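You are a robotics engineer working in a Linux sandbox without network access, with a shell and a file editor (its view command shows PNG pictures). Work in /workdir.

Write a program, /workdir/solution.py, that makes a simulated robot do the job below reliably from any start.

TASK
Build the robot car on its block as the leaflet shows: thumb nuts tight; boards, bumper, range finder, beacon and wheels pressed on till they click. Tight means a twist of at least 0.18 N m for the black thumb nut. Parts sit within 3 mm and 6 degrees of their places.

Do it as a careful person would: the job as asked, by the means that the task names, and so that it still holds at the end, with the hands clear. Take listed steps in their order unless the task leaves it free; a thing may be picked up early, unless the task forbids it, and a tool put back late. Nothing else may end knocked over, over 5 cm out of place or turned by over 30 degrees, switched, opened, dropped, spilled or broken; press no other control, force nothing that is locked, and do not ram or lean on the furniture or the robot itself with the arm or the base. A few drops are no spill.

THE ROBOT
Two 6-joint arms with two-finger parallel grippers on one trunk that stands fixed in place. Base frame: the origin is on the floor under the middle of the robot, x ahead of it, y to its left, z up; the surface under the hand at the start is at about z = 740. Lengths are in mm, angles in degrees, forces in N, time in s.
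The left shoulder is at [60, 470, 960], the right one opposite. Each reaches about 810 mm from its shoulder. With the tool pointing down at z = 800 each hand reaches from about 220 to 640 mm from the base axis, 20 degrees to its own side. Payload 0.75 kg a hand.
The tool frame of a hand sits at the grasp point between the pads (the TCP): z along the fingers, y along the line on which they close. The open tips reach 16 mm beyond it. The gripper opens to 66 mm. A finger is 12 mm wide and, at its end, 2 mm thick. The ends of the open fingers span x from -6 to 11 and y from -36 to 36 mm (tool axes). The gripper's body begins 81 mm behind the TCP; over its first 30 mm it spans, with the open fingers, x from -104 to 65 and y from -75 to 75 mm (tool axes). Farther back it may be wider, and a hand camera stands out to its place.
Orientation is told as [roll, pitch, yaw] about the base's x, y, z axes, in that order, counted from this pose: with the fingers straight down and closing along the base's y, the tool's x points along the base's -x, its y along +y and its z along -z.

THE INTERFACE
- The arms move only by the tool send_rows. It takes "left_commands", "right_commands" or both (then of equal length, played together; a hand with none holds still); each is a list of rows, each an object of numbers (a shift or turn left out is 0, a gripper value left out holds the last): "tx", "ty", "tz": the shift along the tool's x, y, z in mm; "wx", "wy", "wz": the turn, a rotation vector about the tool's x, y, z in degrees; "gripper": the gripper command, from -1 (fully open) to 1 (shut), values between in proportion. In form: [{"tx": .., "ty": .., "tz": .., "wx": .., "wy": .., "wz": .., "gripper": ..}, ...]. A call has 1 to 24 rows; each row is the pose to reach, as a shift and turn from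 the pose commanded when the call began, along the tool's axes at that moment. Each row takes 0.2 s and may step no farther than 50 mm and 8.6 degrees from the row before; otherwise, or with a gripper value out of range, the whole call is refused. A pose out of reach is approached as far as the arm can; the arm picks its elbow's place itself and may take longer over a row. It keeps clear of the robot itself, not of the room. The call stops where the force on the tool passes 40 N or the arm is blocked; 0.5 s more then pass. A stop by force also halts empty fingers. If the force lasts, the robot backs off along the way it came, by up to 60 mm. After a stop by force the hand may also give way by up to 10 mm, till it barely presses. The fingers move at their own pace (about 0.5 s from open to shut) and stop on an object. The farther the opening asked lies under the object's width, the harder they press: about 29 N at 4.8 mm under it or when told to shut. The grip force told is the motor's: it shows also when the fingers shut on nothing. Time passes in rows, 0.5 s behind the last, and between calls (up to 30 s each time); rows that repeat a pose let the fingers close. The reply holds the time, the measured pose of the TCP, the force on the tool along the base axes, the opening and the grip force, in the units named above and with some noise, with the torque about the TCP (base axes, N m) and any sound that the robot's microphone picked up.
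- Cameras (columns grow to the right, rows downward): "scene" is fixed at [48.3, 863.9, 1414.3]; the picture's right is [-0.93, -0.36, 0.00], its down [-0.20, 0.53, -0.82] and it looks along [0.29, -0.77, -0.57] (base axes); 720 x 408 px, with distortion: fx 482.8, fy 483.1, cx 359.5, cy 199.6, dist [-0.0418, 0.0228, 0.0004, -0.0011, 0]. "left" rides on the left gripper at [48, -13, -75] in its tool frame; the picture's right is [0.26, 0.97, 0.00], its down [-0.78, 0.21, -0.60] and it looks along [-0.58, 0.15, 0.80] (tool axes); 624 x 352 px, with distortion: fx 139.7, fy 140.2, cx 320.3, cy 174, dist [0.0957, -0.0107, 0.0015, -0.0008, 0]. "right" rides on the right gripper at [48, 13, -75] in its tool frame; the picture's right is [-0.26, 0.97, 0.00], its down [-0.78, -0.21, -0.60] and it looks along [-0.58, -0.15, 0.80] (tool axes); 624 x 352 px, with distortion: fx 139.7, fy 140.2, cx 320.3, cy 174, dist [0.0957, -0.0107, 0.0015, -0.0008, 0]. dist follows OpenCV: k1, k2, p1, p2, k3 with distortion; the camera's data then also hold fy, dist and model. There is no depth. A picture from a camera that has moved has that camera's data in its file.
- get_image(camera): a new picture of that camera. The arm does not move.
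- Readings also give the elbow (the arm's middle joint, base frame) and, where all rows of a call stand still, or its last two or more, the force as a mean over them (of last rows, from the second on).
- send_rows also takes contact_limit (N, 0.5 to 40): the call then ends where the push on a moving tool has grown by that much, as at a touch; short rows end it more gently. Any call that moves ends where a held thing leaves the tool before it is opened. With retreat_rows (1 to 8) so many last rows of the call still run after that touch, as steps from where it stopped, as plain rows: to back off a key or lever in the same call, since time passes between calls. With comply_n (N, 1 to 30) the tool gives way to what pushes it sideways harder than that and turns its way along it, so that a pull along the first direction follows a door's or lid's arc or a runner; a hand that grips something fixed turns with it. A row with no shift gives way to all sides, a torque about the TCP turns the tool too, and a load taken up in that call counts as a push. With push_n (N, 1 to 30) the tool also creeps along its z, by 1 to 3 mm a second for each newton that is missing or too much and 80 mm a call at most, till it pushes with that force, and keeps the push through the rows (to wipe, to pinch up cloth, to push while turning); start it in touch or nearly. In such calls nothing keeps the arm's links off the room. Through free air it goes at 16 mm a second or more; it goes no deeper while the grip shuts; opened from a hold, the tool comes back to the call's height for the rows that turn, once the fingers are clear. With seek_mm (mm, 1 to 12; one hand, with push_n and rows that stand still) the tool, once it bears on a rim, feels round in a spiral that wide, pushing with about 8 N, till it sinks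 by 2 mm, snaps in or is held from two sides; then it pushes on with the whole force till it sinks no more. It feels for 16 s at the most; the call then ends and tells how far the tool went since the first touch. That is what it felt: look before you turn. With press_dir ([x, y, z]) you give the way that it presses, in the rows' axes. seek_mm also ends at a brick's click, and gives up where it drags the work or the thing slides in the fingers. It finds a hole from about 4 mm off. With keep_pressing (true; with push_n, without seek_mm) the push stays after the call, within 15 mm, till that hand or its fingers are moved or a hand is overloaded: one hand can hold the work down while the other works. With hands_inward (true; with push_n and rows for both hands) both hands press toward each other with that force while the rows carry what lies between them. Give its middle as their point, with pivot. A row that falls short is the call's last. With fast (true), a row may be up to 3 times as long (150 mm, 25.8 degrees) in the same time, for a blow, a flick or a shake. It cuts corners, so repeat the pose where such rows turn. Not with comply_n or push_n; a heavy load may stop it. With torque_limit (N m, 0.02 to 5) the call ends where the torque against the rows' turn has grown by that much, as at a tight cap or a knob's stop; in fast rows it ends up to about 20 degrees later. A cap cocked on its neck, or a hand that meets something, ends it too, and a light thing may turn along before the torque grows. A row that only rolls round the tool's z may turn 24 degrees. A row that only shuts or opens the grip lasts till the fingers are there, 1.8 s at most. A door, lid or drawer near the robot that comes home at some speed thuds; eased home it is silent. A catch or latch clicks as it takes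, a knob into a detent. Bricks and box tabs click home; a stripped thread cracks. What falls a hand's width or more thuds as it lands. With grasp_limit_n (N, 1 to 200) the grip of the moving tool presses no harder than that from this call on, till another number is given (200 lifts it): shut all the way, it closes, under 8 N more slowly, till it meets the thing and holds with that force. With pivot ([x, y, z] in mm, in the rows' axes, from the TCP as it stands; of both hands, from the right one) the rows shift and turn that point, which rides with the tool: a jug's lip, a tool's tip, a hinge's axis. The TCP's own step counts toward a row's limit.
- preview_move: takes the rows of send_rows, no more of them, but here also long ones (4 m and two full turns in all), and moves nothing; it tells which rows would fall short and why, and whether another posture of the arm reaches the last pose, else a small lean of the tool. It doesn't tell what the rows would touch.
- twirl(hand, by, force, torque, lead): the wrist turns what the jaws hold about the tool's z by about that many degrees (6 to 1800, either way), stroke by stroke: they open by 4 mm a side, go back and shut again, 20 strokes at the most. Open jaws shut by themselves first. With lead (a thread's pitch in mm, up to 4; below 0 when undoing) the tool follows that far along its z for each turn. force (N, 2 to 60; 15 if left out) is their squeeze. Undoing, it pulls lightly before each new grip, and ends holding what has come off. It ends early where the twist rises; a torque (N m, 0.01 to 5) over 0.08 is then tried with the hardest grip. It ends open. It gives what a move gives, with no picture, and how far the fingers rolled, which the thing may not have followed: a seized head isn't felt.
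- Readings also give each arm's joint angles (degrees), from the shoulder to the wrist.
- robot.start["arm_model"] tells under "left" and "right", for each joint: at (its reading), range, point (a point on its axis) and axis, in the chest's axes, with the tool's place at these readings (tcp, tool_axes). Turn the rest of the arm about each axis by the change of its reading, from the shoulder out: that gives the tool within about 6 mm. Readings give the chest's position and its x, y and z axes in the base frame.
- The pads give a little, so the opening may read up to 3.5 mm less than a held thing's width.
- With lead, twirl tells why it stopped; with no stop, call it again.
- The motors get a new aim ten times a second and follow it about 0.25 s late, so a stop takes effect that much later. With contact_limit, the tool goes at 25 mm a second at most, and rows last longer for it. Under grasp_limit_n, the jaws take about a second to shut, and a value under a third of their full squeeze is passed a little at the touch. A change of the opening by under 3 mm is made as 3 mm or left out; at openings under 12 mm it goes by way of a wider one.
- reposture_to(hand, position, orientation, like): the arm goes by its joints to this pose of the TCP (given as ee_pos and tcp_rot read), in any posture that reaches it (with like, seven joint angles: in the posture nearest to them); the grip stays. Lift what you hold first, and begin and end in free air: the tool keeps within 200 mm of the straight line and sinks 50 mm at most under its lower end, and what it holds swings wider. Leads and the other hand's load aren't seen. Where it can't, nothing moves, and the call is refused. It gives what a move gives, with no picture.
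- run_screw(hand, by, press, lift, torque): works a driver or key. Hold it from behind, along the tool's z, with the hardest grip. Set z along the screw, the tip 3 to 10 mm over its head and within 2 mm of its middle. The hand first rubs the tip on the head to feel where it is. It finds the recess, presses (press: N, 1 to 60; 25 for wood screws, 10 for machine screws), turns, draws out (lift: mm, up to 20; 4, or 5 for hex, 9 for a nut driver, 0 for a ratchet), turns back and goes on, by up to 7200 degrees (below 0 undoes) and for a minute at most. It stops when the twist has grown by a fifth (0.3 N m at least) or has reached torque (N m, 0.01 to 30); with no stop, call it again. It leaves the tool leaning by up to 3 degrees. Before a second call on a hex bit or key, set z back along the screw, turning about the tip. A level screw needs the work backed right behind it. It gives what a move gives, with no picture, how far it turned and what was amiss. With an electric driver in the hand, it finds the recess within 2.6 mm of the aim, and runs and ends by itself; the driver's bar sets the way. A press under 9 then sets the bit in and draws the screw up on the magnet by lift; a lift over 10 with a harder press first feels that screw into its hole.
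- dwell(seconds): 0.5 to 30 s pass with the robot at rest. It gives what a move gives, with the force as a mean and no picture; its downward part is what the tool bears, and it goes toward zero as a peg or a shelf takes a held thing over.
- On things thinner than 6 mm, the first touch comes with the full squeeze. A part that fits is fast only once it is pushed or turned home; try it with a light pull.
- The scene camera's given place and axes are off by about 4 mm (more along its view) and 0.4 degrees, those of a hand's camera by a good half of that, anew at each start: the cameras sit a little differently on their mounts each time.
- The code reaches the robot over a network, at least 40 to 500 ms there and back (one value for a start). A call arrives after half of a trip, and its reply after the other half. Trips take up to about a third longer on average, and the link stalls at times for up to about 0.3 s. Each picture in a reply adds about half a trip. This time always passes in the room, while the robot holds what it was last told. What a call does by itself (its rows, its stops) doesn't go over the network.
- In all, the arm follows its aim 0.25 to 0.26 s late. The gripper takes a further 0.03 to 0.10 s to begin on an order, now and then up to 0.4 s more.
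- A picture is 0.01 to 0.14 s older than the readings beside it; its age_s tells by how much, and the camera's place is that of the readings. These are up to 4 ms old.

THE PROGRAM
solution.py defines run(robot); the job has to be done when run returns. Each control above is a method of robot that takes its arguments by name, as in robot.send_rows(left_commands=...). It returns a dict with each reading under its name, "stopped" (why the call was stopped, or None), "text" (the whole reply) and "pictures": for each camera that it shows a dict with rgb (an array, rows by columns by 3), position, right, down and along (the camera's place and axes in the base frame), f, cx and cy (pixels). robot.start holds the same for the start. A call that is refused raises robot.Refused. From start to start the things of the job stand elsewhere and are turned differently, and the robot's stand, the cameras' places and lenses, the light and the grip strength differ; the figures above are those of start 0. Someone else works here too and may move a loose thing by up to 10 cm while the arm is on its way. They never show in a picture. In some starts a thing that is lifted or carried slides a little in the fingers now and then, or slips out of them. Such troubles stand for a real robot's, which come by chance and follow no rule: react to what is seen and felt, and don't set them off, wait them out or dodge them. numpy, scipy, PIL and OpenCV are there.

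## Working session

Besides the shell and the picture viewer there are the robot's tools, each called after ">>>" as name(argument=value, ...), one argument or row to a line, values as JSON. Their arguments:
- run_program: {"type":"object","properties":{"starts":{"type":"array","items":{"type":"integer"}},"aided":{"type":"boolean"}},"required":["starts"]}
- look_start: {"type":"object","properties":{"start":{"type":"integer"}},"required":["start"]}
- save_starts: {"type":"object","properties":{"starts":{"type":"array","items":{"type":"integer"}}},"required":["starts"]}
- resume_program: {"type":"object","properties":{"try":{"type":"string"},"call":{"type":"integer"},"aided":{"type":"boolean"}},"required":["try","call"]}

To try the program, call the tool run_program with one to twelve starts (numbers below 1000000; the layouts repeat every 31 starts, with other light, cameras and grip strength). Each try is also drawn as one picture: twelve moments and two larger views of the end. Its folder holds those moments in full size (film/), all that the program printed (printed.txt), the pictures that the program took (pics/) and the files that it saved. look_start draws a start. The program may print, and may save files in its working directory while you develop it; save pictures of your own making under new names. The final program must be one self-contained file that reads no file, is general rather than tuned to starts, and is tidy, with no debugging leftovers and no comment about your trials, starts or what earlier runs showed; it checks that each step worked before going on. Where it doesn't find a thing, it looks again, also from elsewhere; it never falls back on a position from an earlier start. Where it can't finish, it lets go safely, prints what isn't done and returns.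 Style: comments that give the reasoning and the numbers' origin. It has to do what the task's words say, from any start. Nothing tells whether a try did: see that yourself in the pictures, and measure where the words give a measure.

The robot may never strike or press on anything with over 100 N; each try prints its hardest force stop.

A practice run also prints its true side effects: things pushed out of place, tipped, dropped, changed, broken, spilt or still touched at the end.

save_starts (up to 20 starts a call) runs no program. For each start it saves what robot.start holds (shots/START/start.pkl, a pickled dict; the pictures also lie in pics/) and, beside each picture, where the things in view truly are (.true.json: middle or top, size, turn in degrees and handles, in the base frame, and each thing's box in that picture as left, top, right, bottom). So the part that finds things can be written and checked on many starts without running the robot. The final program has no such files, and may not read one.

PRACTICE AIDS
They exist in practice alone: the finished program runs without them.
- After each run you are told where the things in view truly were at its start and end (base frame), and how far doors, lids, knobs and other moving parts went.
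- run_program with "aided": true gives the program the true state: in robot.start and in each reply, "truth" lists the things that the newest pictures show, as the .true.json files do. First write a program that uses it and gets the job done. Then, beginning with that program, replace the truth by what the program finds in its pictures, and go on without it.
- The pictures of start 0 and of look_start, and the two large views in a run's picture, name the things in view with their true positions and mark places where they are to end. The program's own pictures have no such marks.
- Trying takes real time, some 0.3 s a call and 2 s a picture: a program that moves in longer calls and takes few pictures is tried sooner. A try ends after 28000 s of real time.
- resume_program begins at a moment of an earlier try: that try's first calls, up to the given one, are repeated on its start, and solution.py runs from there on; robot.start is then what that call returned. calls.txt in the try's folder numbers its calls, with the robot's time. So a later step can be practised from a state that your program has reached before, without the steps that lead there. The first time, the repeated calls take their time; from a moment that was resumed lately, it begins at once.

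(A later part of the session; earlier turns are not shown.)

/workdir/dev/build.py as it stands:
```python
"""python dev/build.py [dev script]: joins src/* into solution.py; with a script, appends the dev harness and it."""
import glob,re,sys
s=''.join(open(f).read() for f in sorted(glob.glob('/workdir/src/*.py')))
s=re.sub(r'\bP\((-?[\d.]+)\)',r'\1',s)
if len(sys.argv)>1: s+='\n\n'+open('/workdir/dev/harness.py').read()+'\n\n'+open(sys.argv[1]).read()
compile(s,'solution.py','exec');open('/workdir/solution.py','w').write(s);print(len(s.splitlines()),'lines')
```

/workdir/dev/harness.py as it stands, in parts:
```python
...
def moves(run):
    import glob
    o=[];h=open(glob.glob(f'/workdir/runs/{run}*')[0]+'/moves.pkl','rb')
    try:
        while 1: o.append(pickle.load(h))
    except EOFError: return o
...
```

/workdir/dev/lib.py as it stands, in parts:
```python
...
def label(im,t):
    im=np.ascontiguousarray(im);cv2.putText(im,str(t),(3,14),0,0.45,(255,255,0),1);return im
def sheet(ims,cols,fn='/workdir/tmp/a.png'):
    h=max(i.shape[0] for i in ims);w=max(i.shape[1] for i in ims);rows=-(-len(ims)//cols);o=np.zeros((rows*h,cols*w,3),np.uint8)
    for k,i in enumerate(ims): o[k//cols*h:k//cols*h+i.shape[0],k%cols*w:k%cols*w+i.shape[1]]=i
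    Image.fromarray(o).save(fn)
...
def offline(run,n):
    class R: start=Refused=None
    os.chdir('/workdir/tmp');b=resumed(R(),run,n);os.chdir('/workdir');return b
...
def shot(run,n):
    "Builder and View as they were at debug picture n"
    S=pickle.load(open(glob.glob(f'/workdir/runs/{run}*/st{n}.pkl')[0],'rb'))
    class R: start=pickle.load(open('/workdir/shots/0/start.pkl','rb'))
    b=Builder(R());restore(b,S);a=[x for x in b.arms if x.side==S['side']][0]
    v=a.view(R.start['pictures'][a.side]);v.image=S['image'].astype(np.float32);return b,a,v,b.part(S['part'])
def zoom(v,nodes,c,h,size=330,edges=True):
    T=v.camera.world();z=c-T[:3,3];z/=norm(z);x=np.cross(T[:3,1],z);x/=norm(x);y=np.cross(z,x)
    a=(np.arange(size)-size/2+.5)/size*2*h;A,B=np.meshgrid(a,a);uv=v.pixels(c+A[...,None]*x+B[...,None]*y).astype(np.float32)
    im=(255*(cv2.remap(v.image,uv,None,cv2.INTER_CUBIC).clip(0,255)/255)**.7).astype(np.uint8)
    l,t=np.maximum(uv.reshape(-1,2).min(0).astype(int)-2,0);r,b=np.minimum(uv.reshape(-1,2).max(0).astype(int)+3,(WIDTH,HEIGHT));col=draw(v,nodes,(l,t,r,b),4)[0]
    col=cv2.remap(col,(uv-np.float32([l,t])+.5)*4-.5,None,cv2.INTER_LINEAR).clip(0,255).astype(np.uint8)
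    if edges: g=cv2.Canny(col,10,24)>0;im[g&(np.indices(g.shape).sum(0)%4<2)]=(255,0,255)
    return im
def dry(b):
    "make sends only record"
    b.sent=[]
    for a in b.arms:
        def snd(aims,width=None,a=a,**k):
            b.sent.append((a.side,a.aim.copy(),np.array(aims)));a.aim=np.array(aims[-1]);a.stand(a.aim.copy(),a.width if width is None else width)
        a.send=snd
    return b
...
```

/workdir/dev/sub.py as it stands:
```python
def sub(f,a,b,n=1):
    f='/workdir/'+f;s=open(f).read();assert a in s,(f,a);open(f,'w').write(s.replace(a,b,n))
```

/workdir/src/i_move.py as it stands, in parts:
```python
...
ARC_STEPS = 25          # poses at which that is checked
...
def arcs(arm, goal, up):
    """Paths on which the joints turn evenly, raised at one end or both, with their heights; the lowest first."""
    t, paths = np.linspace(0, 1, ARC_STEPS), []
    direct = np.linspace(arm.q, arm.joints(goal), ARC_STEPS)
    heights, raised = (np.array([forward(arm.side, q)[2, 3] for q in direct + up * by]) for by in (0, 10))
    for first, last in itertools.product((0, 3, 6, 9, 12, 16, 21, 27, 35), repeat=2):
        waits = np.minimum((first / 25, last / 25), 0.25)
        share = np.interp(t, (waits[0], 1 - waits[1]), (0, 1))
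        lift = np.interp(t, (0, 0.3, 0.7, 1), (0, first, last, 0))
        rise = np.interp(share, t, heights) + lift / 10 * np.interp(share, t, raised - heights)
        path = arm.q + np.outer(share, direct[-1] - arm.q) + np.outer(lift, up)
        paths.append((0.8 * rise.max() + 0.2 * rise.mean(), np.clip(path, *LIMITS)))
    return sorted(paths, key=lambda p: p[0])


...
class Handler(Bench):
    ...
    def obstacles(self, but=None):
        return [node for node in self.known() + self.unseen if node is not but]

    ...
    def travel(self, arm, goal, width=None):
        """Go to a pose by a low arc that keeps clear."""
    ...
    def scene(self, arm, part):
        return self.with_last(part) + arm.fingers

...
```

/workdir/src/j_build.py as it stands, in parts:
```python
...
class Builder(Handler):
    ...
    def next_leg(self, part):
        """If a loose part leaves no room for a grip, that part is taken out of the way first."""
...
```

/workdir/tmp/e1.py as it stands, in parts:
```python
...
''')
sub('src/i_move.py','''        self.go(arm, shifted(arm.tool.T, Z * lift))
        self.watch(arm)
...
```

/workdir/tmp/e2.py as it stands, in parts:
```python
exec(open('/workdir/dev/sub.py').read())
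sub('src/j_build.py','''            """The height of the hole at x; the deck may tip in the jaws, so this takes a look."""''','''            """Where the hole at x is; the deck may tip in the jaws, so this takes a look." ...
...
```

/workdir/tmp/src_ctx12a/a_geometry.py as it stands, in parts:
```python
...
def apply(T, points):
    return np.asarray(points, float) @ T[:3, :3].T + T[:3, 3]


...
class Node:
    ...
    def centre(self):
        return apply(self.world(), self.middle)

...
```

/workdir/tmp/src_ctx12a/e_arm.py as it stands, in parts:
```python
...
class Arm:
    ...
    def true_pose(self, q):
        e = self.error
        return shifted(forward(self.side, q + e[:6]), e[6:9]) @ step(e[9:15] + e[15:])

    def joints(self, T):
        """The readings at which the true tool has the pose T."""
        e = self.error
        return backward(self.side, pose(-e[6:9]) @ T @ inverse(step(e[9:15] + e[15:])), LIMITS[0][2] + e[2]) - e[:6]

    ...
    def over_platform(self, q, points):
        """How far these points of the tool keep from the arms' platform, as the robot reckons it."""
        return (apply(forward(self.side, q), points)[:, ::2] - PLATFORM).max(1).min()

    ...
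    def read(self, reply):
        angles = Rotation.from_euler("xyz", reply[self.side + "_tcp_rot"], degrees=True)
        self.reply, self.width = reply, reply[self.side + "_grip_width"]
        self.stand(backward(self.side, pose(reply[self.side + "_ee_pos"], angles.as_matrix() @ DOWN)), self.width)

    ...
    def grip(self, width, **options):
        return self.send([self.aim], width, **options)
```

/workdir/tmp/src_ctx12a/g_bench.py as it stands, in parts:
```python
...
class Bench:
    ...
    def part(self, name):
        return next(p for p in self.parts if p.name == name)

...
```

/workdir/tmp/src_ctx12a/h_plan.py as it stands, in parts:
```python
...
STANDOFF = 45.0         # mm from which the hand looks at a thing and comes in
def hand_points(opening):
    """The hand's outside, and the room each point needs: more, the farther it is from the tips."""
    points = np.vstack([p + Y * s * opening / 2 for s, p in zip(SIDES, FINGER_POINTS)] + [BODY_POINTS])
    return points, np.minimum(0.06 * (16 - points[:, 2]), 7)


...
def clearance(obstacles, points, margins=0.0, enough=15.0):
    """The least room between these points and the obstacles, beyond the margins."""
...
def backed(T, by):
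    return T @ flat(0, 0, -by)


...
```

```bash
cd /workdir && cat > tmp/t23.py <<'E'
exec(open('/workdir/dev/lib.py').read())
b=offline('062_start22',449);a=b.arms[0]
p=b.part('front nut');leg=b.next_leg(p);print(leg.arm.side,a.q.round(1),a.width)
goal=backed(leg.start@leg.grip.T,STANDOFF);print(a.joints(goal).round(1))
dry(b);t=time.time();b.travel(a,goal,leg.grip.opening);print(time.time()-t)
pts=hand_points(max(a.width,leg.grip.opening))[0][::2]
M=[m for m in moves('062_start22') if 449<m['n']<=451]
for m in M:
    for q in m['aims'][::2]:
        T=a.true_pose(q);r=[(clearance([o],apply(T,pts),0.,40.),o.name) for o in b.obstacles()];print(q.round(),T[:3,3].round(),min(r),round(a.over_platform(q,pts)))
E
python tmp/t23.py; grep -h "^travel" runs/06[12]*/notes.txt | cut -c1-120
```

```text
right [ 52.8  66.8  11.2   0.2 107.9 -37.4] 29.7
[ 34.7  26.3 107.  -20.5  53.5 120. ]
travel right 0.81 0.50 -0.70 [402. -17. 887.] [ 410. -297.  807.]
0.2668321132659912
[ 53.  60.  19.   0. 103. -37.] [403. -13. 915.] (40.0, 'battery') 151
[ 52.  63.  20.  -1. 106. -32.] [403. -32. 882.] (np.float64(30.008784280496965), 'studs') 157
[ 51.  60.  21.  -2. 102. -22.] [424. -33. 902.] (40.0, 'battery') 168
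[ 50.  57.  28.  -4.  98. -10.] [437. -46. 898.] (40.0, 'battery') 180
[48. 54. 35. -5. 94.  2.] [448. -63. 892.] (40.0, 'battery') 195
[47. 51. 42. -7. 90. 14.] [456. -82. 885.] (np.float64(32.772040242847126), 'deck') 201
[45. 48. 50. -8. 86. 27.] [ 463. -104.  878.] (np.float64(32.77180278875963), 'deck') 205
[ 44.  45.  57. -10.  81.  39.] [ 466. -127.  870.] (40.0, 'battery') 210
[ 42.  42.  65. -12.  77.  52.] [ 467. -152.  862.] (40.0, 'battery') 209
[ 41.  38.  73. -14.  72.  65.] [ 464. -179.  853.] (40.0, 'battery') 202
[ 39.  35.  81. -15.  68.  79.] [ 458. -207.  845.] (40.0, 'battery') 195
[ 38.  32.  90. -17.  63.  92.] [ 448. -236.  836.] (40.0, 'battery') 184
[ 36.  28.  98. -19.  58. 106.] [ 434. -265.  827.] (40.0, 'battery') 163
[ 35.  25. 105. -20.  54. 118.] [ 419. -290.  820.] (40.0, 'battery') 147
[ 35.  25. 107. -21.  53. 120.] [ 416. -295.  819.] (40.0, 'battery') 143
travel left 0.12 9.92 [350. 472. 782.] [459.  62. 823.]
travel left 0.15 9.30 [573. 350. 782.] [470.  47. 823.]
travel left 0.10 12.61 [313. 343. 777.] [452. -46. 819.]
travel right 1.02 -4.44 [ 312. -238.  783.] [272. -39. 791.]
travel right 0.15 5.95 [ 206. -185.  804.] [ 311. -239.  783.]
travel right 0.93 -2.20 [ 311. -240.  781.] [272. -38. 791.]
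travel right 0.31 5.88 [ 211. -178.  808.] [ 311. -240.  781.]
travel right 0.09 17.72 [ 297. -214.  792.] [ 265. -297.  930.]
travel right 0.88 -1.11 [ 310. -239.  782.] [272. -38. 792.]
travel right 0.32 5.69 [ 210. -172.  806.] [ 311. -239.  782.]
travel right 0.13 15.74 [ 296. -210.  794.] [ 266. -296.  930.]
travel right 1.35 -12.51 [ 315. -236.  780.] [271. -38. 794.]
travel right 0.30 12.87 [ 220. -160.  837.] [ 164. -238.  930.]
travel right 0.00 20.00 -0.70 [ 309. -237.  780.] [272. -37. 792.]
travel right 0.00 20.00 -0.70 [269.  30. 780.] [477. -63. 823.]
travel right 0.81 0.50 -0.70 [402. -17. 887.] [ 410. -297.  807.]
```

```bash
cd /workdir && grep -A16 "^#### 44[678] \|^#### 450 " runs/062_start22/log.txt | grep "####\|right_joint\|right_ee\|right_tcp" | cut -c1-150; cat > tmp/t24.py <<'E'
exec(open('/workdir/dev/lib.py').read())
for m in moves('062_start22'):
    if 444<m['n']<=450: print(m['n'],m['q'].round(1),m['aims'][-1].round(1))
import collections
c=collections.Counter()
for r in sorted(glob.glob('runs/05[36]*')+glob.glob('runs/06[12]*')):
    M=moves(os.path.basename(r));print(os.path.basename(r),[(m['n'],round(m['q'][2],1)) for m in M if m['q'][2]<19][:10])
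E
python tmp/t24.py
```

```text
#### 446 send_rows {'right_commands': 2} 
right_ee_pos: [409.2, -8.1, 849.0]
right_tcp_rot: [3.7, 4.3, 90.4]
right_joint angles: [52.8, 67.8, 0.0, 16.6, 0.3, 101.3, -37.5]
#### 447 send_rows {'right_commands': 1} 
right_ee_pos: [409.3, -8.8, 845.0]
right_tcp_rot: [3.5, 4.4, 90.4]
#### 448 send_rows {'right_commands': 7} 
right_ee_pos: [405.0, -13.7, 887.3]
right_tcp_rot: [3.7, 4.5, 90.4]
right_joint angles: [52.8, 65.3, 0.0, 14.1, 0.2, 106.4, -37.5]
#### 450 send_rows {'right_commands': 24} 
right_ee_pos: [445.6, -234.9, 821.2]
right_tcp_rot: [-7.0, -14.1, -44.9]
right_joint angles: [37.9, 33.5, 0.0, 89.6, -16.6, 63.2, 91.9]
445 [ 52.8  67.1  18.5   0.3 100.2 -37.4] [ 52.9  66.1  19.8   0.1 100.3 -36.9]
446 [ 52.8  67.7  16.8   0.3 101.2 -37.4] [ 52.8  65.7  17.9   0.2 100.3 -37.4]
447 [ 52.8  66.3  20.3   0.1  99.  -37.4] [ 52.8  65.7  17.9   0.2 100.3 -37.4]
448 [ 52.8  65.   14.9   0.2 106.  -37.4] [ 53.   60.   19.    0.2 103.4 -37.4]
053_start11 []
053_start14 []
053_start15 [(104, np.float64(16.9))]
056_start31 []
056_start32 []
056_start33 []
056_start34 []
056_start35 []
061_start16 []
061_start17 []
061_start18 [(270, np.float64(17.7)), (808, np.float64(18.1))]
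061_start19 [(272, np.float64(18.2))]
061_start37 []
062_start19 []
062_start20 []
062_start21 []
062_start22 [(310, np.float64(18.8)), (311, np.float64(18.3)), (395, np.float64(18.9)), (397, np.float64(16.3)), (443, np.float64(17.4)), (445, np.float64(18.5)), (446, np.float64(16.8)), (448, np.float64(14.9))]
062_start37 []
```

```bash
cd /workdir && cat > tmp/e3.py <<'E'
exec(open('/workdir/dev/sub.py').read())
sub('src/i_move.py','''    t, paths = np.linspace(0, 1, ARC_STEPS), []
    direct = np.linspace(arm.q, arm.joints(goal), ARC_STEPS)
''','''    t, paths = np.linspace(0, 1, ARC_STEPS), []
    start = arm.joints(arm.true_pose(arm.q))       # the same place, if need be with the elbow less straight
    direct = np.linspace(start, arm.joints(goal), ARC_STEPS)
''')
sub('src/i_move.py','''        path = arm.q + np.outer(share, direct[-1] - arm.q) + np.outer(lift, up)
''','''        path = start + np.outer(share, direct[-1] - start) + np.outer(lift, up)
''')
E
python tmp/e3.py; sed -n '570,604p' runs/062_start22/notes.txt | cut -c1-150; grep -n "beacon doesn't show" -B22 -A10 runs/062_start21/notes.txt | cut -c1-150
```

```text
leg range finder left 4.14 True lean [12, 12] [ 2.   0.  18.2] slant 0 
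there? range finder 0.30 else 0.07 4.24 16.71
  #1095 see 0.29/107 block 0.46 tool [0.4 -0.4 0.8 0.1 0.0 -0.1] part [0.8 -0.1 -0.0 -0.0 -0.0 -0.2]
  #1097 see 0.22/146 block 0.50 tool [0.1 -0.0 0.1 0.0 0.0 -0.0] part [-0.2 0.6 0.0 0.0 -0.0 0.7]
gripping range finder [ 0.25  0.77 -0.73]
width 43.50 44.80
  #1102 see 0.14/172 block 0.51 tool [0.1 0.1 0.3 0.0 0.0 -0.0] part [-0.1 -0.1 0.0 0.0 0.6 0.2]
  #1104 see 0.13/192 bread 0.45 tool [-0.5 -0.2 0.1 0.0 -0.0 0.0] part [0.1 0.0 0.0 -0.0 -0.0 -0.0]
  #1106 see 0.15/191 bread 0.45 tool [0.0 -0.0 -0.0 -0.0 0.0 0.0] part [-0.0 -0.0 0.0 0.0 0.1 -0.0]
peck [0 0 0] [ 0.38 -1.31  5.09]
peck [0 0 0] [-0.37 -1.26  5.11]
peck [1.02 0.59 0.  ] [ 1.65 -0.43  4.58]
  #1116 see 0.14/181 bread 0.42 tool [-0.5 -0.1 0.1 -0.0 -0.0 0.0] part [0.1 0.0 0.0 -0.0 0.0 -0.0]
peck [-1.02 -0.59  0.  ] [ 0.92 -2.27  4.3 ]
press 9 0 None [1.3, 0.2, 14.4]
press 13 0 None [5.4, -4.1, 17.4]
press 17 0 None [7.1, -6.3, 21.5]
press 21 0 None [-1.4, 7.2, 19.7]
  #1123 see 0.14/179 bread 0.37 tool [0.2 0.0 -0.0 0.0 0.0 0.0] part [0.3 0.0 0.0 -0.0 1.1 0.1]
peck [0.   1.18 0.  ] [ 1.67 -0.13  3.54]
press 9 0 None [-2.3, 6.0, 12.1]
press 13 0 None [-2.8, 6.3, 15.5]
press 17 0 None [7.5, -4.7, 20.4]
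press 21 0 None [8.4, -10.3, 16.1]
  #1132 see 0.10/171 bread 0.31 tool [-0.7 0.6 0.2 -0.0 -0.0 -0.0] part [-0.6 0.0 -0.0 -0.0 -0.6 0.1]
TROUBLE the range finder doesn't show where it should be in the jaws
  #1135 see 0.11/165 block 0.49 tool [0.2 -0.8 0.8 0.1 0.0 -0.0] part [-0.0 0.0 -0.0 0.0 -0.1 0.0]
  #1140 see 0.01/102 block 0.41 tool [-0.2 -0.3 -0.0 0.1 0.1 -0.0] part [-2.0 1.9 -0.0 -0.0 -0.0 0.1]
examine range finder 0.59 0.34 0.00 [338. 117. 750.] [-1. -0.  0.]
examine range finder 0.60 0.34 0.00 [338. 117. 750.] [-1. -0.  0.]
examine range finder 0.60 0.35 0.05 [338. 117. 750.] [-1. -0.  0.]
examine range finder 0.61 0.34 0.05 [338. 117. 750.] [-1. -0.  0.]
lies range finder True 1.00 [338. 117. 750.] [-1. -0.  0.] 0.56
leg range finder left 5.83 True lean [42, 48] [ 2.   0.  18.2] slant 0 
there? range finder 0.42 else 0.41 0.06 0.41
380-there? battery 0.69 else 0.53 5.78 89.54
381-  #795 see 0.67/82 block 0.42 tool [0.3 0.1 0.8 0.1 -0.1 -0.0] part [0.4 -0.0 -0.0 0.0 -0.0 -0.9]
382-  #797 see 0.65/101 block 0.46 tool [0.1 0.4 -0.1 0.0 -0.0 0.0] part [0.1 -0.1 -0.0 -0.0 0.0 0.0]
383-gripping battery [ 0.51 -0.37  0.77]
384-width 24.80 26.00
385-  #801 see 0.62/106 chass 0.18 tool [0.0 0.2 -0.1 0.0 -0.0 0.0] part [-1.1 0.4 0.3 0.3 2.7 0.1]
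386-  #803 see 0.57/97 deck 0.53 tool [-0.6 -0.5 -0.3 0.0 -0.0 -0.0] part [-0.0 0.0 -0.1 0.1 0.1 0.0]
387-  #805 see 0.54/105 deck 0.51 tool [-0.4 -0.1 -0.2 -0.0 0.0 -0.0] part [-0.0 0.0 -0.1 0.0 0.1 0.0]
388-peck [0 0 0] [ 1.78  0.68 16.32]
389-peck [0 0 0] [ 3.05 -1.32 12.71]
390-lowered -0.88
391-  #814 see 0.51/67 contr 0.46 tool [-0.1 0.0 0.0 0.0 -0.1 0.0] part [0.0 -0.1 -0.1 -0.0 -0.0 -0.1]
392-placed battery 0.52 else 0.68 [ 5.42 -0.84 -1.88] -4.12
393-== checkpoint 814 battery
394-leg beacon right 6.16 True lean [36, 54] [ 0.  0. 20.] slant 0 
395-there? beacon 0.54 else 0.46 0.11 2.74
396-  #816 see 0.52/66 block 0.00 tool [-0.0 -0.0 -0.0 -0.0 -0.0 -0.0] part [0.0 0.0 0.0 0.3 -0.0 0.0]
397-  #818 see 0.54/77 block 0.00 tool [0.0 0.0 -0.0 -0.0 -0.0 0.0] part [-0.0 0.4 -0.3 -0.4 -0.0 -0.0]
398-gripping beacon [-0.22 -0.33 -0.75]
399-width 16.10 16.20
400-  #823 see 0.38/84 block 0.00 tool [0.0 0.0 0.0 0.0 0.0 0.0] part [0.0 -0.0 -0.0 -0.0 -0.5 0.0]
401-  #825 see 0.07/82 contr 0.53 tool [0.3 0.8 -0.3 -0.1 0.0 -0.1] part [0.0 0.0 0.0 -0.0 -0.0 0.0]
402:TROUBLE the beacon doesn't show where it should be in the jaws
403-  #828 see 0.40/86 block 0.00 tool [0.0 0.0 0.0 0.0 0.0 0.0] part [1.6 -0.1 1.1 0.0 -1.2 -0.0]
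404-  #833 see 0.51/63 block 0.00 tool [-0.0 -0.0 -0.0 0.0 -0.0 -0.0] part [0.0 -0.2 0.3 0.4 -0.0 -0.0]
405-examine beacon 0.65 0.48 0.01 [ 400. -279.  749.] [-0.3  1.   0. ]
406-examine beacon 0.69 0.49 -0.03 [ 400. -279.  749.] [ 0.9 -0.5  0. ]
407-examine beacon 0.64 0.48 0.06 [ 401. -279.  749.] [-0.3  1.   0. ]
408-examine beacon 0.69 0.49 0.02 [ 400. -279.  749.] [ 0.8 -0.6  0. ]
409-lies beacon True 1.20 [ 400. -279.  749.] [1. 0. 0.] -0.08
410-leg beacon right 9.15 True lean [36, 54] [ 0.  0. 20.] slant 0 
411-there? beacon 0.54 else 0.46 0.42 2.87
412-  #851 see 0.52/64 block 0.00 tool [-0.0 0.0 -0.0 0.0 -0.0 -0.0] part [0.0 0.0 -0.2 0.1 -0.0 -0.0]
```

```bash
cd /workdir && cat > tmp/t25.py <<'E'
exec(open('/workdir/dev/lib.py').read())
ims=[]
for run,ns in (('062_start22',(1095,1102,1106,1132)),('062_start21',(818,823,825,828))):
    for n in ns:
        b,a,v,p=shot(run,n);ims.append(label(zoom(v,b.scene(a,p),p.centre(),45,280),f'{run[-2:]} {n}'))
sheet(ims,4)
E
python tmp/t25.py
```

```text
(no output)
```

View /workdir/tmp/a.png

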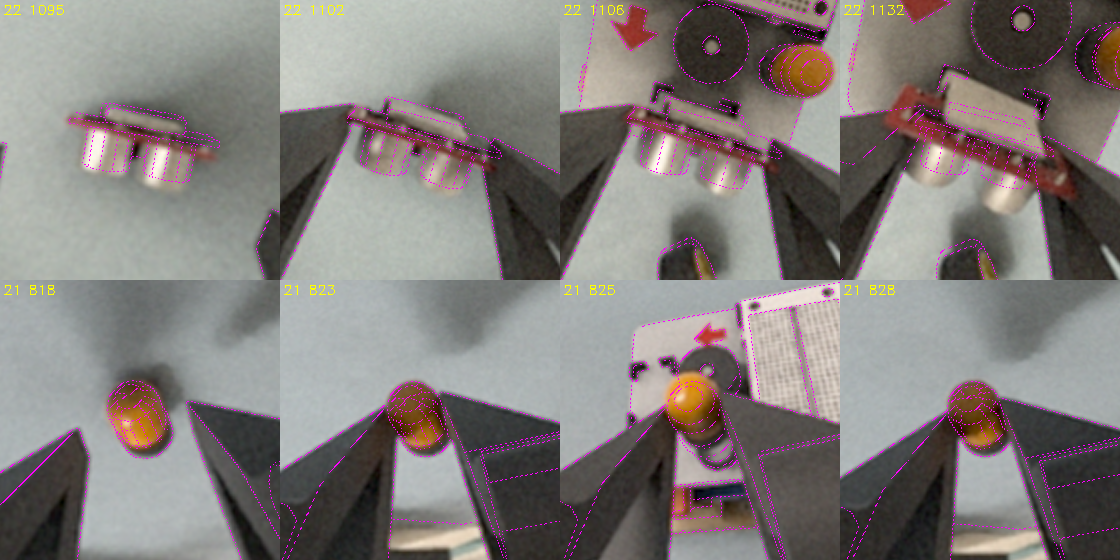

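```bash
cd /workdir && cat > tmp/t26.py <<'E'
import glob,re,collections,numpy as np
D=collections.defaultdict(list);W=collections.defaultdict(list)
for f in sorted(glob.glob('runs/05[2-6]*/notes.txt')+glob.glob('runs/06*/notes.txt')):
    name=None;held=False;before=False
    for l in open(f):
        if l.startswith('leg '): name=re.match(r'leg (.*?) (left|right) \d',l)[1];held=False;before=True
        if l.startswith('width'): held=True;before=False
        if l.startswith(('lowered','placed','TROUBLE')) or re.match(r'press \d+ 1',l): held=before=False
        m=re.match(r'  #(\d+) see ([\d.]+)/(\d+)',l)
        if m and held: D[name].append((float(m[2]),f.split('/')[1][:3]+'_'+f.split('start')[1][:-10],int(m[1])))
        if m and before: W[name].append((float(m[2]),f.split('/')[1][:3]+'_'+f.split('start')[1][:-10],int(m[1])))
for T in (D,W):
  for k,v in T.items():
    v.sort();a=np.array([x[0] for x in v]);print(f'{k:17}',len(a),np.percentile(a,[10,50]).round(2),v[:4])
  print()
E
python tmp/t26.py; grep -n "def beacon_model" -A10 src/b_models.py;  grep -n "def finder_model" -A16 src/b_models.py; sed -n 1,26p src/b_models.py
```

```text
left motor        81 [0.27 0.42] [(0.2, '056_31', 62), (0.22, '056_31', 60), (0.23, '062_21', 169), (0.24, '056_31', 58)]
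right motor       75 [0.35 0.44] [(0.25, '052_15', 114), (0.26, '053_15', 136), (0.3, '052_15', 122), (0.32, '053_15', 144)]
cell pack         71 [0.36 0.45] [(0.21, '061_37', 206), (0.21, '061_37', 209), (0.25, '061_37', 187), (0.27, '061_37', 214)]
motor clamp       73 [0.24 0.32] [(0.17, '056_34', 194), (0.17, '056_34', 206), (0.18, '056_34', 196), (0.22, '056_34', 176)]
bumper            82 [0.43 0.52] [(0.41, '056_34', 229), (0.41, '061_19', 248), (0.42, '061_19', 202), (0.42, '061_19', 225)]
driver board      72 [0.23 0.4 ] [(0.16, '053_14', 173), (0.17, '053_14', 171), (0.18, '052_15', 233), (0.18, '052_15', 235)]
long spacer       60 [0.31 0.41] [(0.19, '062_22', 183), (0.2, '062_22', 181), (0.28, '053_11', 244), (0.29, '056_34', 295)]
short spacer      87 [0.36 0.56] [(0.17, '061_19', 393), (0.17, '062_19', 246), (0.2, '062_22', 240), (0.27, '061_19', 391)]
deck              157 [0.58 0.64] [(0.55, '056_31', 234), (0.56, '053_11', 312), (0.56, '053_11', 319), (0.56, '062_22', 425)]
front nut         55 [0.61 0.74] [(0.5, '056_31', 282), (0.5, '056_33', 269), (0.52, '056_31', 280), (0.54, '056_31', 278)]
rear nut          60 [0.48 0.64] [(0.29, '052_13', 574), (0.33, '062_22', 693), (0.38, '062_22', 691), (0.4, '052_13', 593)]
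controller board  71 [0.42 0.49] [(0.34, '053_15', 642), (0.36, '053_15', 644), (0.39, '061_17', 617), (0.39, '061_17', 620)]
breadboard        76 [0.42 0.5 ] [(0.34, '053_15', 666), (0.38, '056_32', 665), (0.38, '056_34', 698), (0.4, '061_17', 643)]
battery           84 [0.42 0.5 ] [(0.35, '062_19', 658), (0.37, '061_19', 805), (0.38, '056_31', 685), (0.38, '056_35', 706)]
beacon            69 [0.29 0.43] [(0.07, '062_21', 825), (0.23, '062_21', 863), (0.24, '056_33', 658), (0.26, '056_33', 656)]
range finder      131 [0.31 0.5 ] [(0.1, '062_22', 1132), (0.13, '062_22', 1104), (0.14, '062_22', 1102), (0.14, '062_22', 1116)]
left wheel        69 [0.57 0.69] [(0.13, '053_11', 926), (0.44, '052_13', 1129), (0.45, '052_13', 1137), (0.5, '052_13', 1132)]
right wheel       72 [0.6  0.72] [(0.07, '056_32', 925), (0.13, '056_32', 920), (0.36, '052_13', 1320), (0.41, '056_33', 810)]

left motor        52 [0.29 0.42] [(0.26, '056_31', 50), (0.26, '056_31', 52), (0.27, '052_13', 50), (0.27, '052_13', 52)]
right motor       50 [0.39 0.46] [(0.24, '053_15', 132), (0.26, '052_15', 107), (0.26, '053_15', 130), (0.28, '052_15', 105)]
cell pack         54 [0.39 0.56] [(0.1, '061_37', 243), (0.12, '061_37', 241), (0.36, '061_37', 199), (0.37, '061_37', 182)]
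motor clamp       48 [0.32 0.39] [(0.27, '056_34', 185), (0.28, '056_34', 187), (0.29, '062_21', 243), (0.31, '053_11', 146)]
bumper            48 [0.52 0.6 ] [(0.34, '056_31', 143), (0.4, '056_31', 145), (0.43, '061_17', 152), (0.44, '061_17', 154)]
driver board      48 [0.35 0.42] [(0.27, '061_19', 341), (0.28, '062_19', 198), (0.28, '062_19', 200), (0.29, '061_19', 343)]
long spacer       40 [0.39 0.5 ] [(0.3, '056_31', 190), (0.34, '056_33', 176), (0.35, '052_13', 240), (0.35, '062_22', 175)]
short spacer      60 [0.4  0.51] [(0.3, '062_37', 326), (0.32, '062_37', 457), (0.39, '056_32', 267), (0.39, '061_16', 205)]
deck              58 [0.68 0.73] [(0.62, '056_34', 327), (0.63, '062_22', 367), (0.64, '062_21', 393), (0.65, '062_22', 280)]
front nut         38 [0.67 0.77] [(0.64, '056_34', 352), (0.66, '056_31', 274), (0.67, '053_14', 297), (0.67, '056_31', 272)]
rear nut          42 [0.54 0.68] [(0.44, '062_21', 530), (0.46, '052_13', 564), (0.46, '052_13', 566), (0.54, '052_13', 584)]
controller board  48 [0.51 0.56] [(0.47, '056_31', 630), (0.47, '061_17', 611), (0.49, '052_13', 773), (0.49, '056_33', 546)]
breadboard        58 [0.46 0.6 ] [(0.39, '056_34', 691), (0.39, '056_35', 671), (0.42, '052_13', 862), (0.45, '052_13', 864)]
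battery           54 [0.44 0.58] [(0.31, '062_19', 651), (0.32, '062_19', 653), (0.33, '061_19', 797), (0.35, '061_19', 799)]
beacon            48 [0.47 0.54] [(0.34, '056_33', 643), (0.41, '052_13', 938), (0.41, '052_13', 940), (0.43, '056_33', 645)]
range finder      92 [0.31 0.45] [(0.22, '062_22', 1097), (0.27, '062_21', 875), (0.28, '062_19', 745), (0.28, '062_21', 873)]
left wheel        46 [0.59 0.76] [(0.44, '052_13', 1123), (0.48, '052_13', 1121), (0.56, '053_11', 977), (0.57, '053_11', 1005)]
right wheel       62 [0.39 0.74] [(0.12, '056_32', 929), (0.14, '056_32', 927), (0.35, '056_32', 913), (0.38, '052_13', 1258)]

197:def beacon_model():
198-    plug, base, radius, top = P(4.8), P(13.4), P(8.1), P(31.6)
199-    return [rod((0, 0), P(5.9), (0, plug), BLACK), rod((0, 0), P(8.9), (plug, base), BLACK),
200-            turned([(radius, base), (radius, top - 7), (0.85 * radius, top - 3.3), (0.5 * radius, top - 0.8),
201-                    (0.1, top)], AMBER)]
202-
203-
204-def wheel_model():
205-    """About its axle."""
206-    half, shoulder, tread, wall, rim = P(12.7), P(10), P(32.5), P(29.7), P(25.7)
207-    return [turned([(wall, -half), (tread, -shoulder), (tread, shoulder), (wall, half)], (50, 49, 49), 1, 24),
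187:def finder_model():
188-    foot, sole, back, board, half, plate = P(13.8), P(6.3), P(9.5), P(3.5), P(22.2), P(11.9)
189-    eye, level, radius, mesh, front = P(9.6), P(18.6), P(7.3), P(5.5), P(-8.9)
190-    return [box((back - 16, back), (-foot, foot), (0, sole), WHITE),
191-            box((board + 1.6, back), (-plate, plate), (sole, P(23.2)), WHITE),
192-            box((board, board + 1.6), (-half, half), (P(8.8), P(26.9)), (130, 48, 46))] + [
193-        solid for s in SIDES for solid in (rod((s * eye, level), radius, (front, board), (175, 175, 172), 0, 12),
194-                                           rod((s * eye, level), mesh, (front - 0.05, front), BLACK, 0, 12))]
195-
196-
197-def beacon_model():
198-    plug, base, radius, top = P(4.8), P(13.4), P(8.1), P(31.6)
199-    return [rod((0, 0), P(5.9), (0, plug), BLACK), rod((0, 0), P(8.9), (plug, base), BLACK),
200-            turned([(radius, base), (radius, top - 7), (0.85 * radius, top - 3.3), (0.5 * radius, top - 0.8),
201-                    (0.1, top)], AMBER)]
202-
203-


# ----------------------------------------------------------------------------------------------
# The kit. Sizes are measured from close pictures of the parts; colours are as they appear beside
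# the table's top when that is balanced to TABLE. Each part is drawn as it sits in the car, whose
# frame has x toward the rear, y across and z up from the chassis; the origin is under its middle.
# ----------------------------------------------------------------------------------------------

TABLE, WALL, PAPER, WOOD = (150, 168, 176), (185, 183, 175), (235, 233, 222), (195, 160, 110)
BLUE, BLACK, DARK = (62, 118, 195), (52, 52, 52), (42, 42, 42)
YELLOW, RIM, BRASS, ORANGE, AMBER = (222, 190, 28), (135, 110, 18), (147, 127, 68), (226, 112, 48), (215, 138, 45)
WHITE, LIGHT, GREY, STEEL = (225, 225, 220), (195, 195, 193), (146, 146, 148), (155, 150, 140)
GREEN, PURPLE, CREAM = (52, 76, 62), (96, 66, 106), (195, 186, 155)
SIDES = (-1, 1)


def mirrored(half):
    return half + [(x, -y) for x, y in half]


def bay(front, rear, side, leg, heights):
    """Four corner guides, 2 mm thick, round the space front..rear by -side..side."""
    return [wall for x, out in ((front, -1), (rear, 1)) for s in SIDES for wall in (
        box((x, x + 2 * out), (s * (side + 2), s * (side - leg)), heights, BLACK),
        box((x + 2 * out, x - leg * out), (s * side, s * (side + 2)), heights, BLACK))]
```

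```bash
cd /workdir && sed -n '/^leg left motor/,/checkpoint.*left motor/p' runs/062_start21/notes.txt | cut -c1-130 | awk 'NR<=42 || /leg|placed|lowered|TROUBLE|width/'
```

```text
leg left motor left 15.63 True lean [43, 43] [-20.    0.   13.5] slant 12 
there? left motor 0.50 else 0.25 1.11 9.55
  #50 see 0.49/104 chass 0.29 tool [-0.2 -0.1 0.2 -0.1 -0.0 0.1] part [0.3 -0.1 0.0 0.0 -0.0 -0.3]
  #52 see 0.40/127 chass 0.22 tool [-0.3 -0.1 -0.1 0.0 0.0 -0.0] part [-0.2 0.0 0.0 0.0 -0.0 0.5]
gripping left motor [ 0.04 -0.51 -0.28]
width 15.60 18.61
  #59 see 0.49/132 chass 0.24 tool [-0.0 0.3 0.0 -0.0 0.0 0.0] part [0.1 0.2 0.3 -0.5 -1.4 -0.0]
  #61 see 0.45/128 chass 0.48 tool [0.2 -0.3 0.1 -0.0 -0.1 -0.1] part [-0.0 0.1 -0.0 -0.0 -0.1 0.0]
  #63 see 0.43/127 chass 0.46 tool [0.1 0.1 0.1 -0.0 -0.0 0.0] part [0.0 0.1 0.0 0.1 0.0 0.1]
peck [0 0 0] [ 0.79 -0.94  6.3 ]
peck [0 0 0] [ 0.83 -0.9   6.08]
peck [1.02 0.59 0.  ] [ 0.89 -2.79  7.79]
  #73 see 0.40/125 chass 0.46 tool [0.5 0.2 -0.4 -0.0 -0.0 -0.1] part [-0.0 0.0 0.0 0.0 -0.2 0.1]
peck [-1.02 -0.59  0.  ] [-0.03 -1.54  6.06]
peck [0.   1.18 0.  ] [ 2.2  -0.17  7.36]
peck [-0.   -1.18  0.  ] [ 0.23 -2.96  5.64]
  #83 see 0.42/122 chass 0.48 tool [0.2 0.4 -0.2 -0.1 -0.0 -0.1] part [-0.0 0.0 0.0 -0.0 -0.1 0.1]
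peck [-1.02  0.59  0.  ] [ 0.16 -1.88  5.52]
peck [ 1.02 -0.59  0.  ] [ 0.27 -3.5   5.92]
peck [0 0 1] [ 1.02 -3.52  6.38]
  #93 see 0.41/123 chass 0.48 tool [0.2 -0.3 -0.2 -0.1 -0.0 -0.1] part [0.0 -0.1 0.0 -0.3 -0.1 -0.2]
peck [ 0  0 -1] [ 0.18 -4.29  6.02]
peck [ 2.06  0.6  -1.  ] [ 3.63 -1.61  7.62]
peck [-1.8   1.16  0.  ] [-0.44 -1.13  5.5 ]
  #103 see 0.42/121 chass 0.47 tool [0.3 0.0 0.0 -0.1 -0.0 -0.0] part [0.0 0.0 0.1 0.1 -0.3 0.1]
peck [ 0.31 -2.12  1.  ] [ 0.34 -6.83  5.69]
peck [ 1.4   1.62 -1.  ] [ 4.99 -0.38  7.39]
peck [-2.14  0.    0.  ] [-1.49 -1.22  5.46]
  #113 see 0.43/122 chass 0.47 tool [0.1 0.1 -0.3 -0.1 -0.0 -0.1] part [0.0 0.0 0.1 0.0 -0.2 0.1]
peck [ 1.4  -1.62  1.  ] [ 3.83 -5.58  7.76]
peck [ 0.31  2.12 -1.  ] [2.06 1.07 5.96]
peck [-1.8  -1.16  0.  ] [-0.31 -2.48  4.71]
  #123 see 0.44/121 chass 0.48 tool [0.1 -0.0 -0.2 -0.1 -0.0 -0.1] part [-0.0 0.1 0.1 0.3 -0.1 0.3]
peck [ 2.06 -0.6   1.  ] [ 0.62 -4.21  4.74]
peck [-0.89  1.95 -1.  ] [-0.28  0.83  4.64]
peck [-0.89 -1.95  0.  ] [-0.35 -4.84  4.74]
TROUBLE the left motor doesn't go in
  #134 see 0.45/134 chass 0.27 tool [0.2 0.3 -0.6 0.1 -0.0 0.0] part [0.3 0.4 0.9 0.2 -1.8 0.5]
  #139 see 0.49/95 chass 0.31 tool [-0.2 -0.1 0.1 -0.1 -0.0 0.1] part [0.6 -3.6 0.0 -0.0 -0.0 -1.8]
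examine left motor 0.70 0.36 -0.05 [612.  55. 751.] [ 0. -0. -1.]
examine left motor 0.69 0.39 0.05 [610.  63. 750.] [-0.  0.  1.]
examine left motor 0.68 0.39 0.05 [610.  62. 750.] [-0.  0.  1.]
leg left motor left 18.84 True lean [38, 38] [-20.    0.   13.5] slant 12 
width 15.60 18.61
lowered -0.06
placed left motor 0.30 else 0.32 [-0.19 -0.42  0.4 ] 2.45
```

```bash
cd /workdir && cat tmp/full.py && python dev/build.py tmp/full.py
```

```text
_run=run
def run(robot):
    import traceback
    build=Builder.build
    def logged(b):
        try: build(b);note('DONE')
        except Exception as e: note('FAILED',e,'' if isinstance(e,Failed) else traceback.format_exc());raise
    Builder.build=logged
    _run(Proxy(robot))
2689 lines
```

>>> run_program(
  starts=[37,68,53,46],
)

```text
start 37: the program ran to its end; ended at 1381 s after 679 calls; force stops 0; side effects: none; picture: runs/063_start37/film.png
truly, at the start (base frame, mm): drive motor middle [662.0, 201.0, 751.0], turned -172.0 degrees; drive motor middle [607.0, -60.0, 751.0], turned -3.0 degrees; motor clamp middle [504.0, 213.0, 749.0], turned -55.0 degrees; cell pack middle [517.0, 329.0, 755.0], turned 46.0 degrees; short spacer middle [515.0, -46.0, 746.0], turned -110.0 degrees; long spacer middle [378.0, 178.0, 760.0], turned 81.0 degrees; car deck middle [512.0, -326.0, 771.0], turned -90.0 degrees; purple battery middle [571.0, 187.0, 763.0], turned -92.0 degrees; kit wheel middle [615.0, 270.0, 773.0], turned 101.0 degrees; kit wheel middle [703.0, -163.0, 773.0], turned 93.0 degrees; driver board middle [570.0, 401.0, 755.0], turned 93.0 degrees; bumper middle [653.0, 139.0, 750.0], turned 6.0 degrees; black thumb nut middle [416.0, -60.0, 747.0], turned 28.0 degrees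; black thumb nut middle [427.0, 258.0, 747.0], turned -111.0 degrees; kit breadboard middle [353.0, 82.0, 745.0], turned -45.0 degrees; controller board middle [509.0, -150.0, 750.0], turned -152.0 degrees
truly, at the end (base frame, mm): drive motor middle [620.0, 57.0, 794.0], turned 90.0 degrees; drive motor middle [621.0, -33.0, 802.0], turned -90.0 degrees; motor clamp middle [638.0, 13.0, 813.0], turned 90.0 degrees; cell pack middle [567.0, 12.0, 802.0], turned -90.0 degrees; car deck middle [562.0, 14.0, 838.0], turned -90.0 degrees; purple battery middle [571.0, 187.0, 763.0], turned -92.0 degrees; kit wheel middle [615.0, 270.0, 773.0], turned 101.0 degrees; kit wheel middle [703.0, -163.0, 773.0], turned 93.0 degrees; driver board middle [522.0, 11.0, 802.0], turned -89.0 degrees; bumper middle [459.0, 10.0, 798.0], turned -91.0 degrees; black thumb nut middle [488.0, 14.0, 838.0], turned -7.0 degrees; black thumb nut middle [660.0, 50.0, 835.0], turned 103.0 degrees; kit breadboard middle [353.0, 82.0, 745.0], turned -45.0 degrees; controller board middle [509.0, -150.0, 750.0], turned -152.0 degrees; range finder middle [341.0, -133.0, 749.0], turned 109.0 degrees; beacon middle [523.0, -236.0, 749.0], turned 142.0 degrees
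The front nut took a twist of 0.32 N m.
Trouble: the jaws missed the rear nut.
Trouble: the jaws missed the rear nut.
Trouble: the jaws missed the rear nut.
Trouble: the jaws missed the rear nut.
Stopped: the rear nut isn't tight.
Not done: rear nut, controller board, breadboard, battery, beacon, range finder, left wheel, right wheel.

start 68: the program ran to its end; ended at 2262 s after 1075 calls; force stops 0; side effects: none; picture: runs/063_start68/film.png
truly, at the start (base frame, mm): drive motor middle [662.0, 201.0, 751.0], turned -172.0 degrees; drive motor middle [607.0, -60.0, 751.0], turned -3.0 degrees; motor clamp middle [504.0, 213.0, 749.0], turned -55.0 degrees; cell pack middle [517.0, 329.0, 755.0], turned 46.0 degrees; short spacer middle [515.0, -46.0, 746.0], turned -110.0 degrees; long spacer middle [378.0, 178.0, 760.0], turned 81.0 degrees; car deck middle [512.0, -326.0, 771.0], turned -90.0 degrees; purple battery middle [571.0, 187.0, 763.0], turned -92.0 degrees; kit wheel middle [615.0, 270.0, 773.0], turned 101.0 degrees; kit wheel middle [703.0, -163.0, 773.0], turned 93.0 degrees; driver board middle [570.0, 401.0, 755.0], turned 93.0 degrees; bumper middle [653.0, 139.0, 750.0], turned 6.0 degrees; black thumb nut middle [416.0, -60.0, 747.0], turned 28.0 degrees; black thumb nut middle [427.0, 258.0, 747.0], turned -111.0 degrees; kit breadboard middle [353.0, 82.0, 745.0], turned -45.0 degrees; controller board middle [509.0, -150.0, 750.0], turned -152.0 degrees
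truly, at the end (base frame, mm): drive motor middle [620.0, 95.0, 795.0], turned 15.0 degrees; drive motor middle [620.0, 5.0, 795.0], turned 170.0 degrees; motor clamp middle [637.0, 50.0, 809.0], turned 90.0 degrees; cell pack middle [567.0, 50.0, 799.0], turned -90.0 degrees; car deck middle [563.0, 50.0, 834.0], turned -90.0 degrees; purple battery middle [664.0, 50.0, 850.0], turned -90.0 degrees; kit wheel middle [641.0, 119.0, 795.0], turned -180.0 degrees; kit wheel middle [642.0, -19.0, 795.0], turned 1.0 degrees; driver board middle [521.0, 50.0, 799.0], turned -90.0 degrees; bumper middle [458.0, 50.0, 794.0], turned -91.0 degrees; black thumb nut middle [487.0, 50.0, 835.0], turned -16.0 degrees; black thumb nut middle [637.0, 50.0, 834.0], turned 68.0 degrees; kit breadboard middle [527.0, 50.0, 832.0], turned -90.0 degrees; controller board middle [590.0, 49.0, 837.0], turned -90.0 degrees; range finder middle [459.0, 50.0, 842.0], turned -89.0 degrees; beacon middle [488.0, 20.0, 844.0], turned -173.0 degrees
The front nut took a twist of 0.37 N m.
The rear nut took a twist of 0.33 N m.
Trouble: the controller board isn't where it was.
Trouble: the left wheel doesn't show where it should be in the jaws.
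The car is built.

start 53: the program ran to its end; ended at 898 s after 331 calls; force stops 0; side effects: none; picture: runs/063_start53/film.png
truly, at the start (base frame, mm): drive motor middle [530.0, 115.0, 751.0], turned 179.0 degrees; drive motor middle [563.0, -133.0, 751.0], turned 12.0 degrees; motor clamp middle [357.0, 139.0, 749.0], turned -8.0 degrees; cell pack middle [406.0, 318.0, 755.0], turned 121.0 degrees; short spacer middle [664.0, 228.0, 746.0], turned 141.0 degrees; long spacer middle [678.0, 294.0, 760.0], turned -2.0 degrees; car deck middle [589.0, -403.0, 771.0], turned -98.0 degrees; purple battery middle [447.0, 125.0, 763.0], turned -39.0 degrees; kit wheel middle [539.0, 211.0, 773.0], turned 51.0 degrees; kit wheel middle [621.0, -197.0, 773.0], turned 84.0 degrees; driver board middle [428.0, 437.0, 755.0], turned 45.0 degrees; bumper middle [288.0, -14.0, 750.0], turned -141.0 degrees; black thumb nut middle [416.0, -311.0, 747.0], turned 159.0 degrees; black thumb nut middle [655.0, -66.0, 747.0], turned 67.0 degrees; kit breadboard middle [461.0, -159.0, 745.0], turned -97.0 degrees; controller board middle [492.0, -261.0, 750.0], turned 171.0 degrees
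truly, at the end (base frame, mm): drive motor middle [570.0, 45.0, 795.0], turned 165.0 degrees; drive motor middle [571.0, -45.0, 795.0], turned 15.0 degrees; motor clamp middle [588.0, -1.0, 810.0], turned 89.0 degrees; cell pack middle [517.0, 0.0, 799.0], turned -89.0 degrees; short spacer middle [612.0, 5.0, 790.0], turned 3.0 degrees; long spacer middle [437.0, 0.0, 804.0], turned -12.0 degrees; car deck middle [589.0, -403.0, 771.0], turned -98.0 degrees; purple battery middle [447.0, 125.0, 763.0], turned -39.0 degrees; kit wheel middle [539.0, 211.0, 773.0], turned 51.0 degrees; kit wheel middle [621.0, -197.0, 773.0], turned 84.0 degrees; driver board middle [471.0, 0.0, 799.0], turned -89.0 degrees; bumper middle [408.0, -1.0, 794.0], turned -91.0 degrees; black thumb nut middle [416.0, -311.0, 747.0], turned 159.0 degrees; black thumb nut middle [655.0, -66.0, 747.0], turned 67.0 degrees; kit breadboard middle [461.0, -159.0, 745.0], turned -97.0 degrees; controller board middle [492.0, -261.0, 750.0], turned 171.0 degrees
Trouble: the short spacer fell out of the jaws.
Trouble: no hand has the reach and the room for the short spacer.
Trouble: no hand has the reach and the room for the short spacer.
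Trouble: no hand has the reach and the room for the short spacer.
Stopped: the short spacer couldn't be fitted.
Not done: short spacer, deck, front nut, rear nut, controller board, breadboard, battery, beacon, range finder, left wheel, right wheel.

start 46: the program ran to its end; ended at 2184 s after 1005 calls; force stops 0; side effects: none; picture: runs/063_start46/film.png
truly, at the start (base frame, mm): drive motor middle [595.0, 194.0, 751.0], turned -157.0 degrees; drive motor middle [563.0, -42.0, 751.0], turned 2.0 degrees; motor clamp middle [673.0, 360.0, 749.0], turned -135.0 degrees; cell pack middle [297.0, 171.0, 755.0], turned 122.0 degrees; short spacer middle [490.0, 172.0, 746.0], turned 162.0 degrees; long spacer middle [334.0, -113.0, 760.0], turned -54.0 degrees; car deck middle [612.0, -328.0, 771.0], turned -120.0 degrees; purple battery middle [385.0, 135.0, 763.0], turned 164.0 degrees; kit wheel middle [499.0, 317.0, 773.0], turned 75.0 degrees; kit wheel middle [596.0, -154.0, 773.0], turned 86.0 degrees; driver board middle [356.0, 341.0, 755.0], turned 53.0 degrees; bumper middle [471.0, 455.0, 750.0], turned -83.0 degrees; black thumb nut middle [337.0, -161.0, 747.0], turned 38.0 degrees; black thumb nut middle [337.0, -30.0, 747.0], turned 166.0 degrees; kit breadboard middle [428.0, -75.0, 745.0], turned -125.0 degrees; controller board middle [513.0, -176.0, 750.0], turned -92.0 degrees
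truly, at the end (base frame, mm): drive motor middle [569.0, 95.0, 795.0], turned 19.0 degrees; drive motor middle [569.0, 6.0, 795.0], turned 167.0 degrees; motor clamp middle [587.0, 51.0, 809.0], turned 91.0 degrees; cell pack middle [516.0, 51.0, 799.0], turned -90.0 degrees; car deck middle [511.0, 51.0, 834.0], turned -90.0 degrees; purple battery middle [612.0, 51.0, 850.0], turned -90.0 degrees; kit wheel middle [591.0, 120.0, 795.0], turned -180.0 degrees; kit wheel middle [591.0, -19.0, 795.0], turned 0.0 degrees; driver board middle [471.0, 51.0, 799.0], turned -90.0 degrees; bumper middle [408.0, 51.0, 794.0], turned -91.0 degrees; black thumb nut middle [587.0, 50.0, 834.0], turned -37.0 degrees; black thumb nut middle [437.0, 51.0, 835.0], turned 79.0 degrees; kit breadboard middle [476.0, 51.0, 832.0], turned -90.0 degrees; controller board middle [539.0, 50.0, 837.0], turned -91.0 degrees; range finder middle [407.0, 51.0, 842.0], turned -90.0 degrees; beacon middle [437.0, 21.0, 844.0], turned -85.0 degrees
Trouble: the left motor isn't where it was.
Trouble: the driver board doesn't show where it should be in the jaws.
Trouble: the long spacer fell out of the jaws.
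Trouble: the deck fell out of the jaws.
The front nut took a twist of 0.34 N m.
The rear nut took a twist of 0.30 N m.
The car is built.
```

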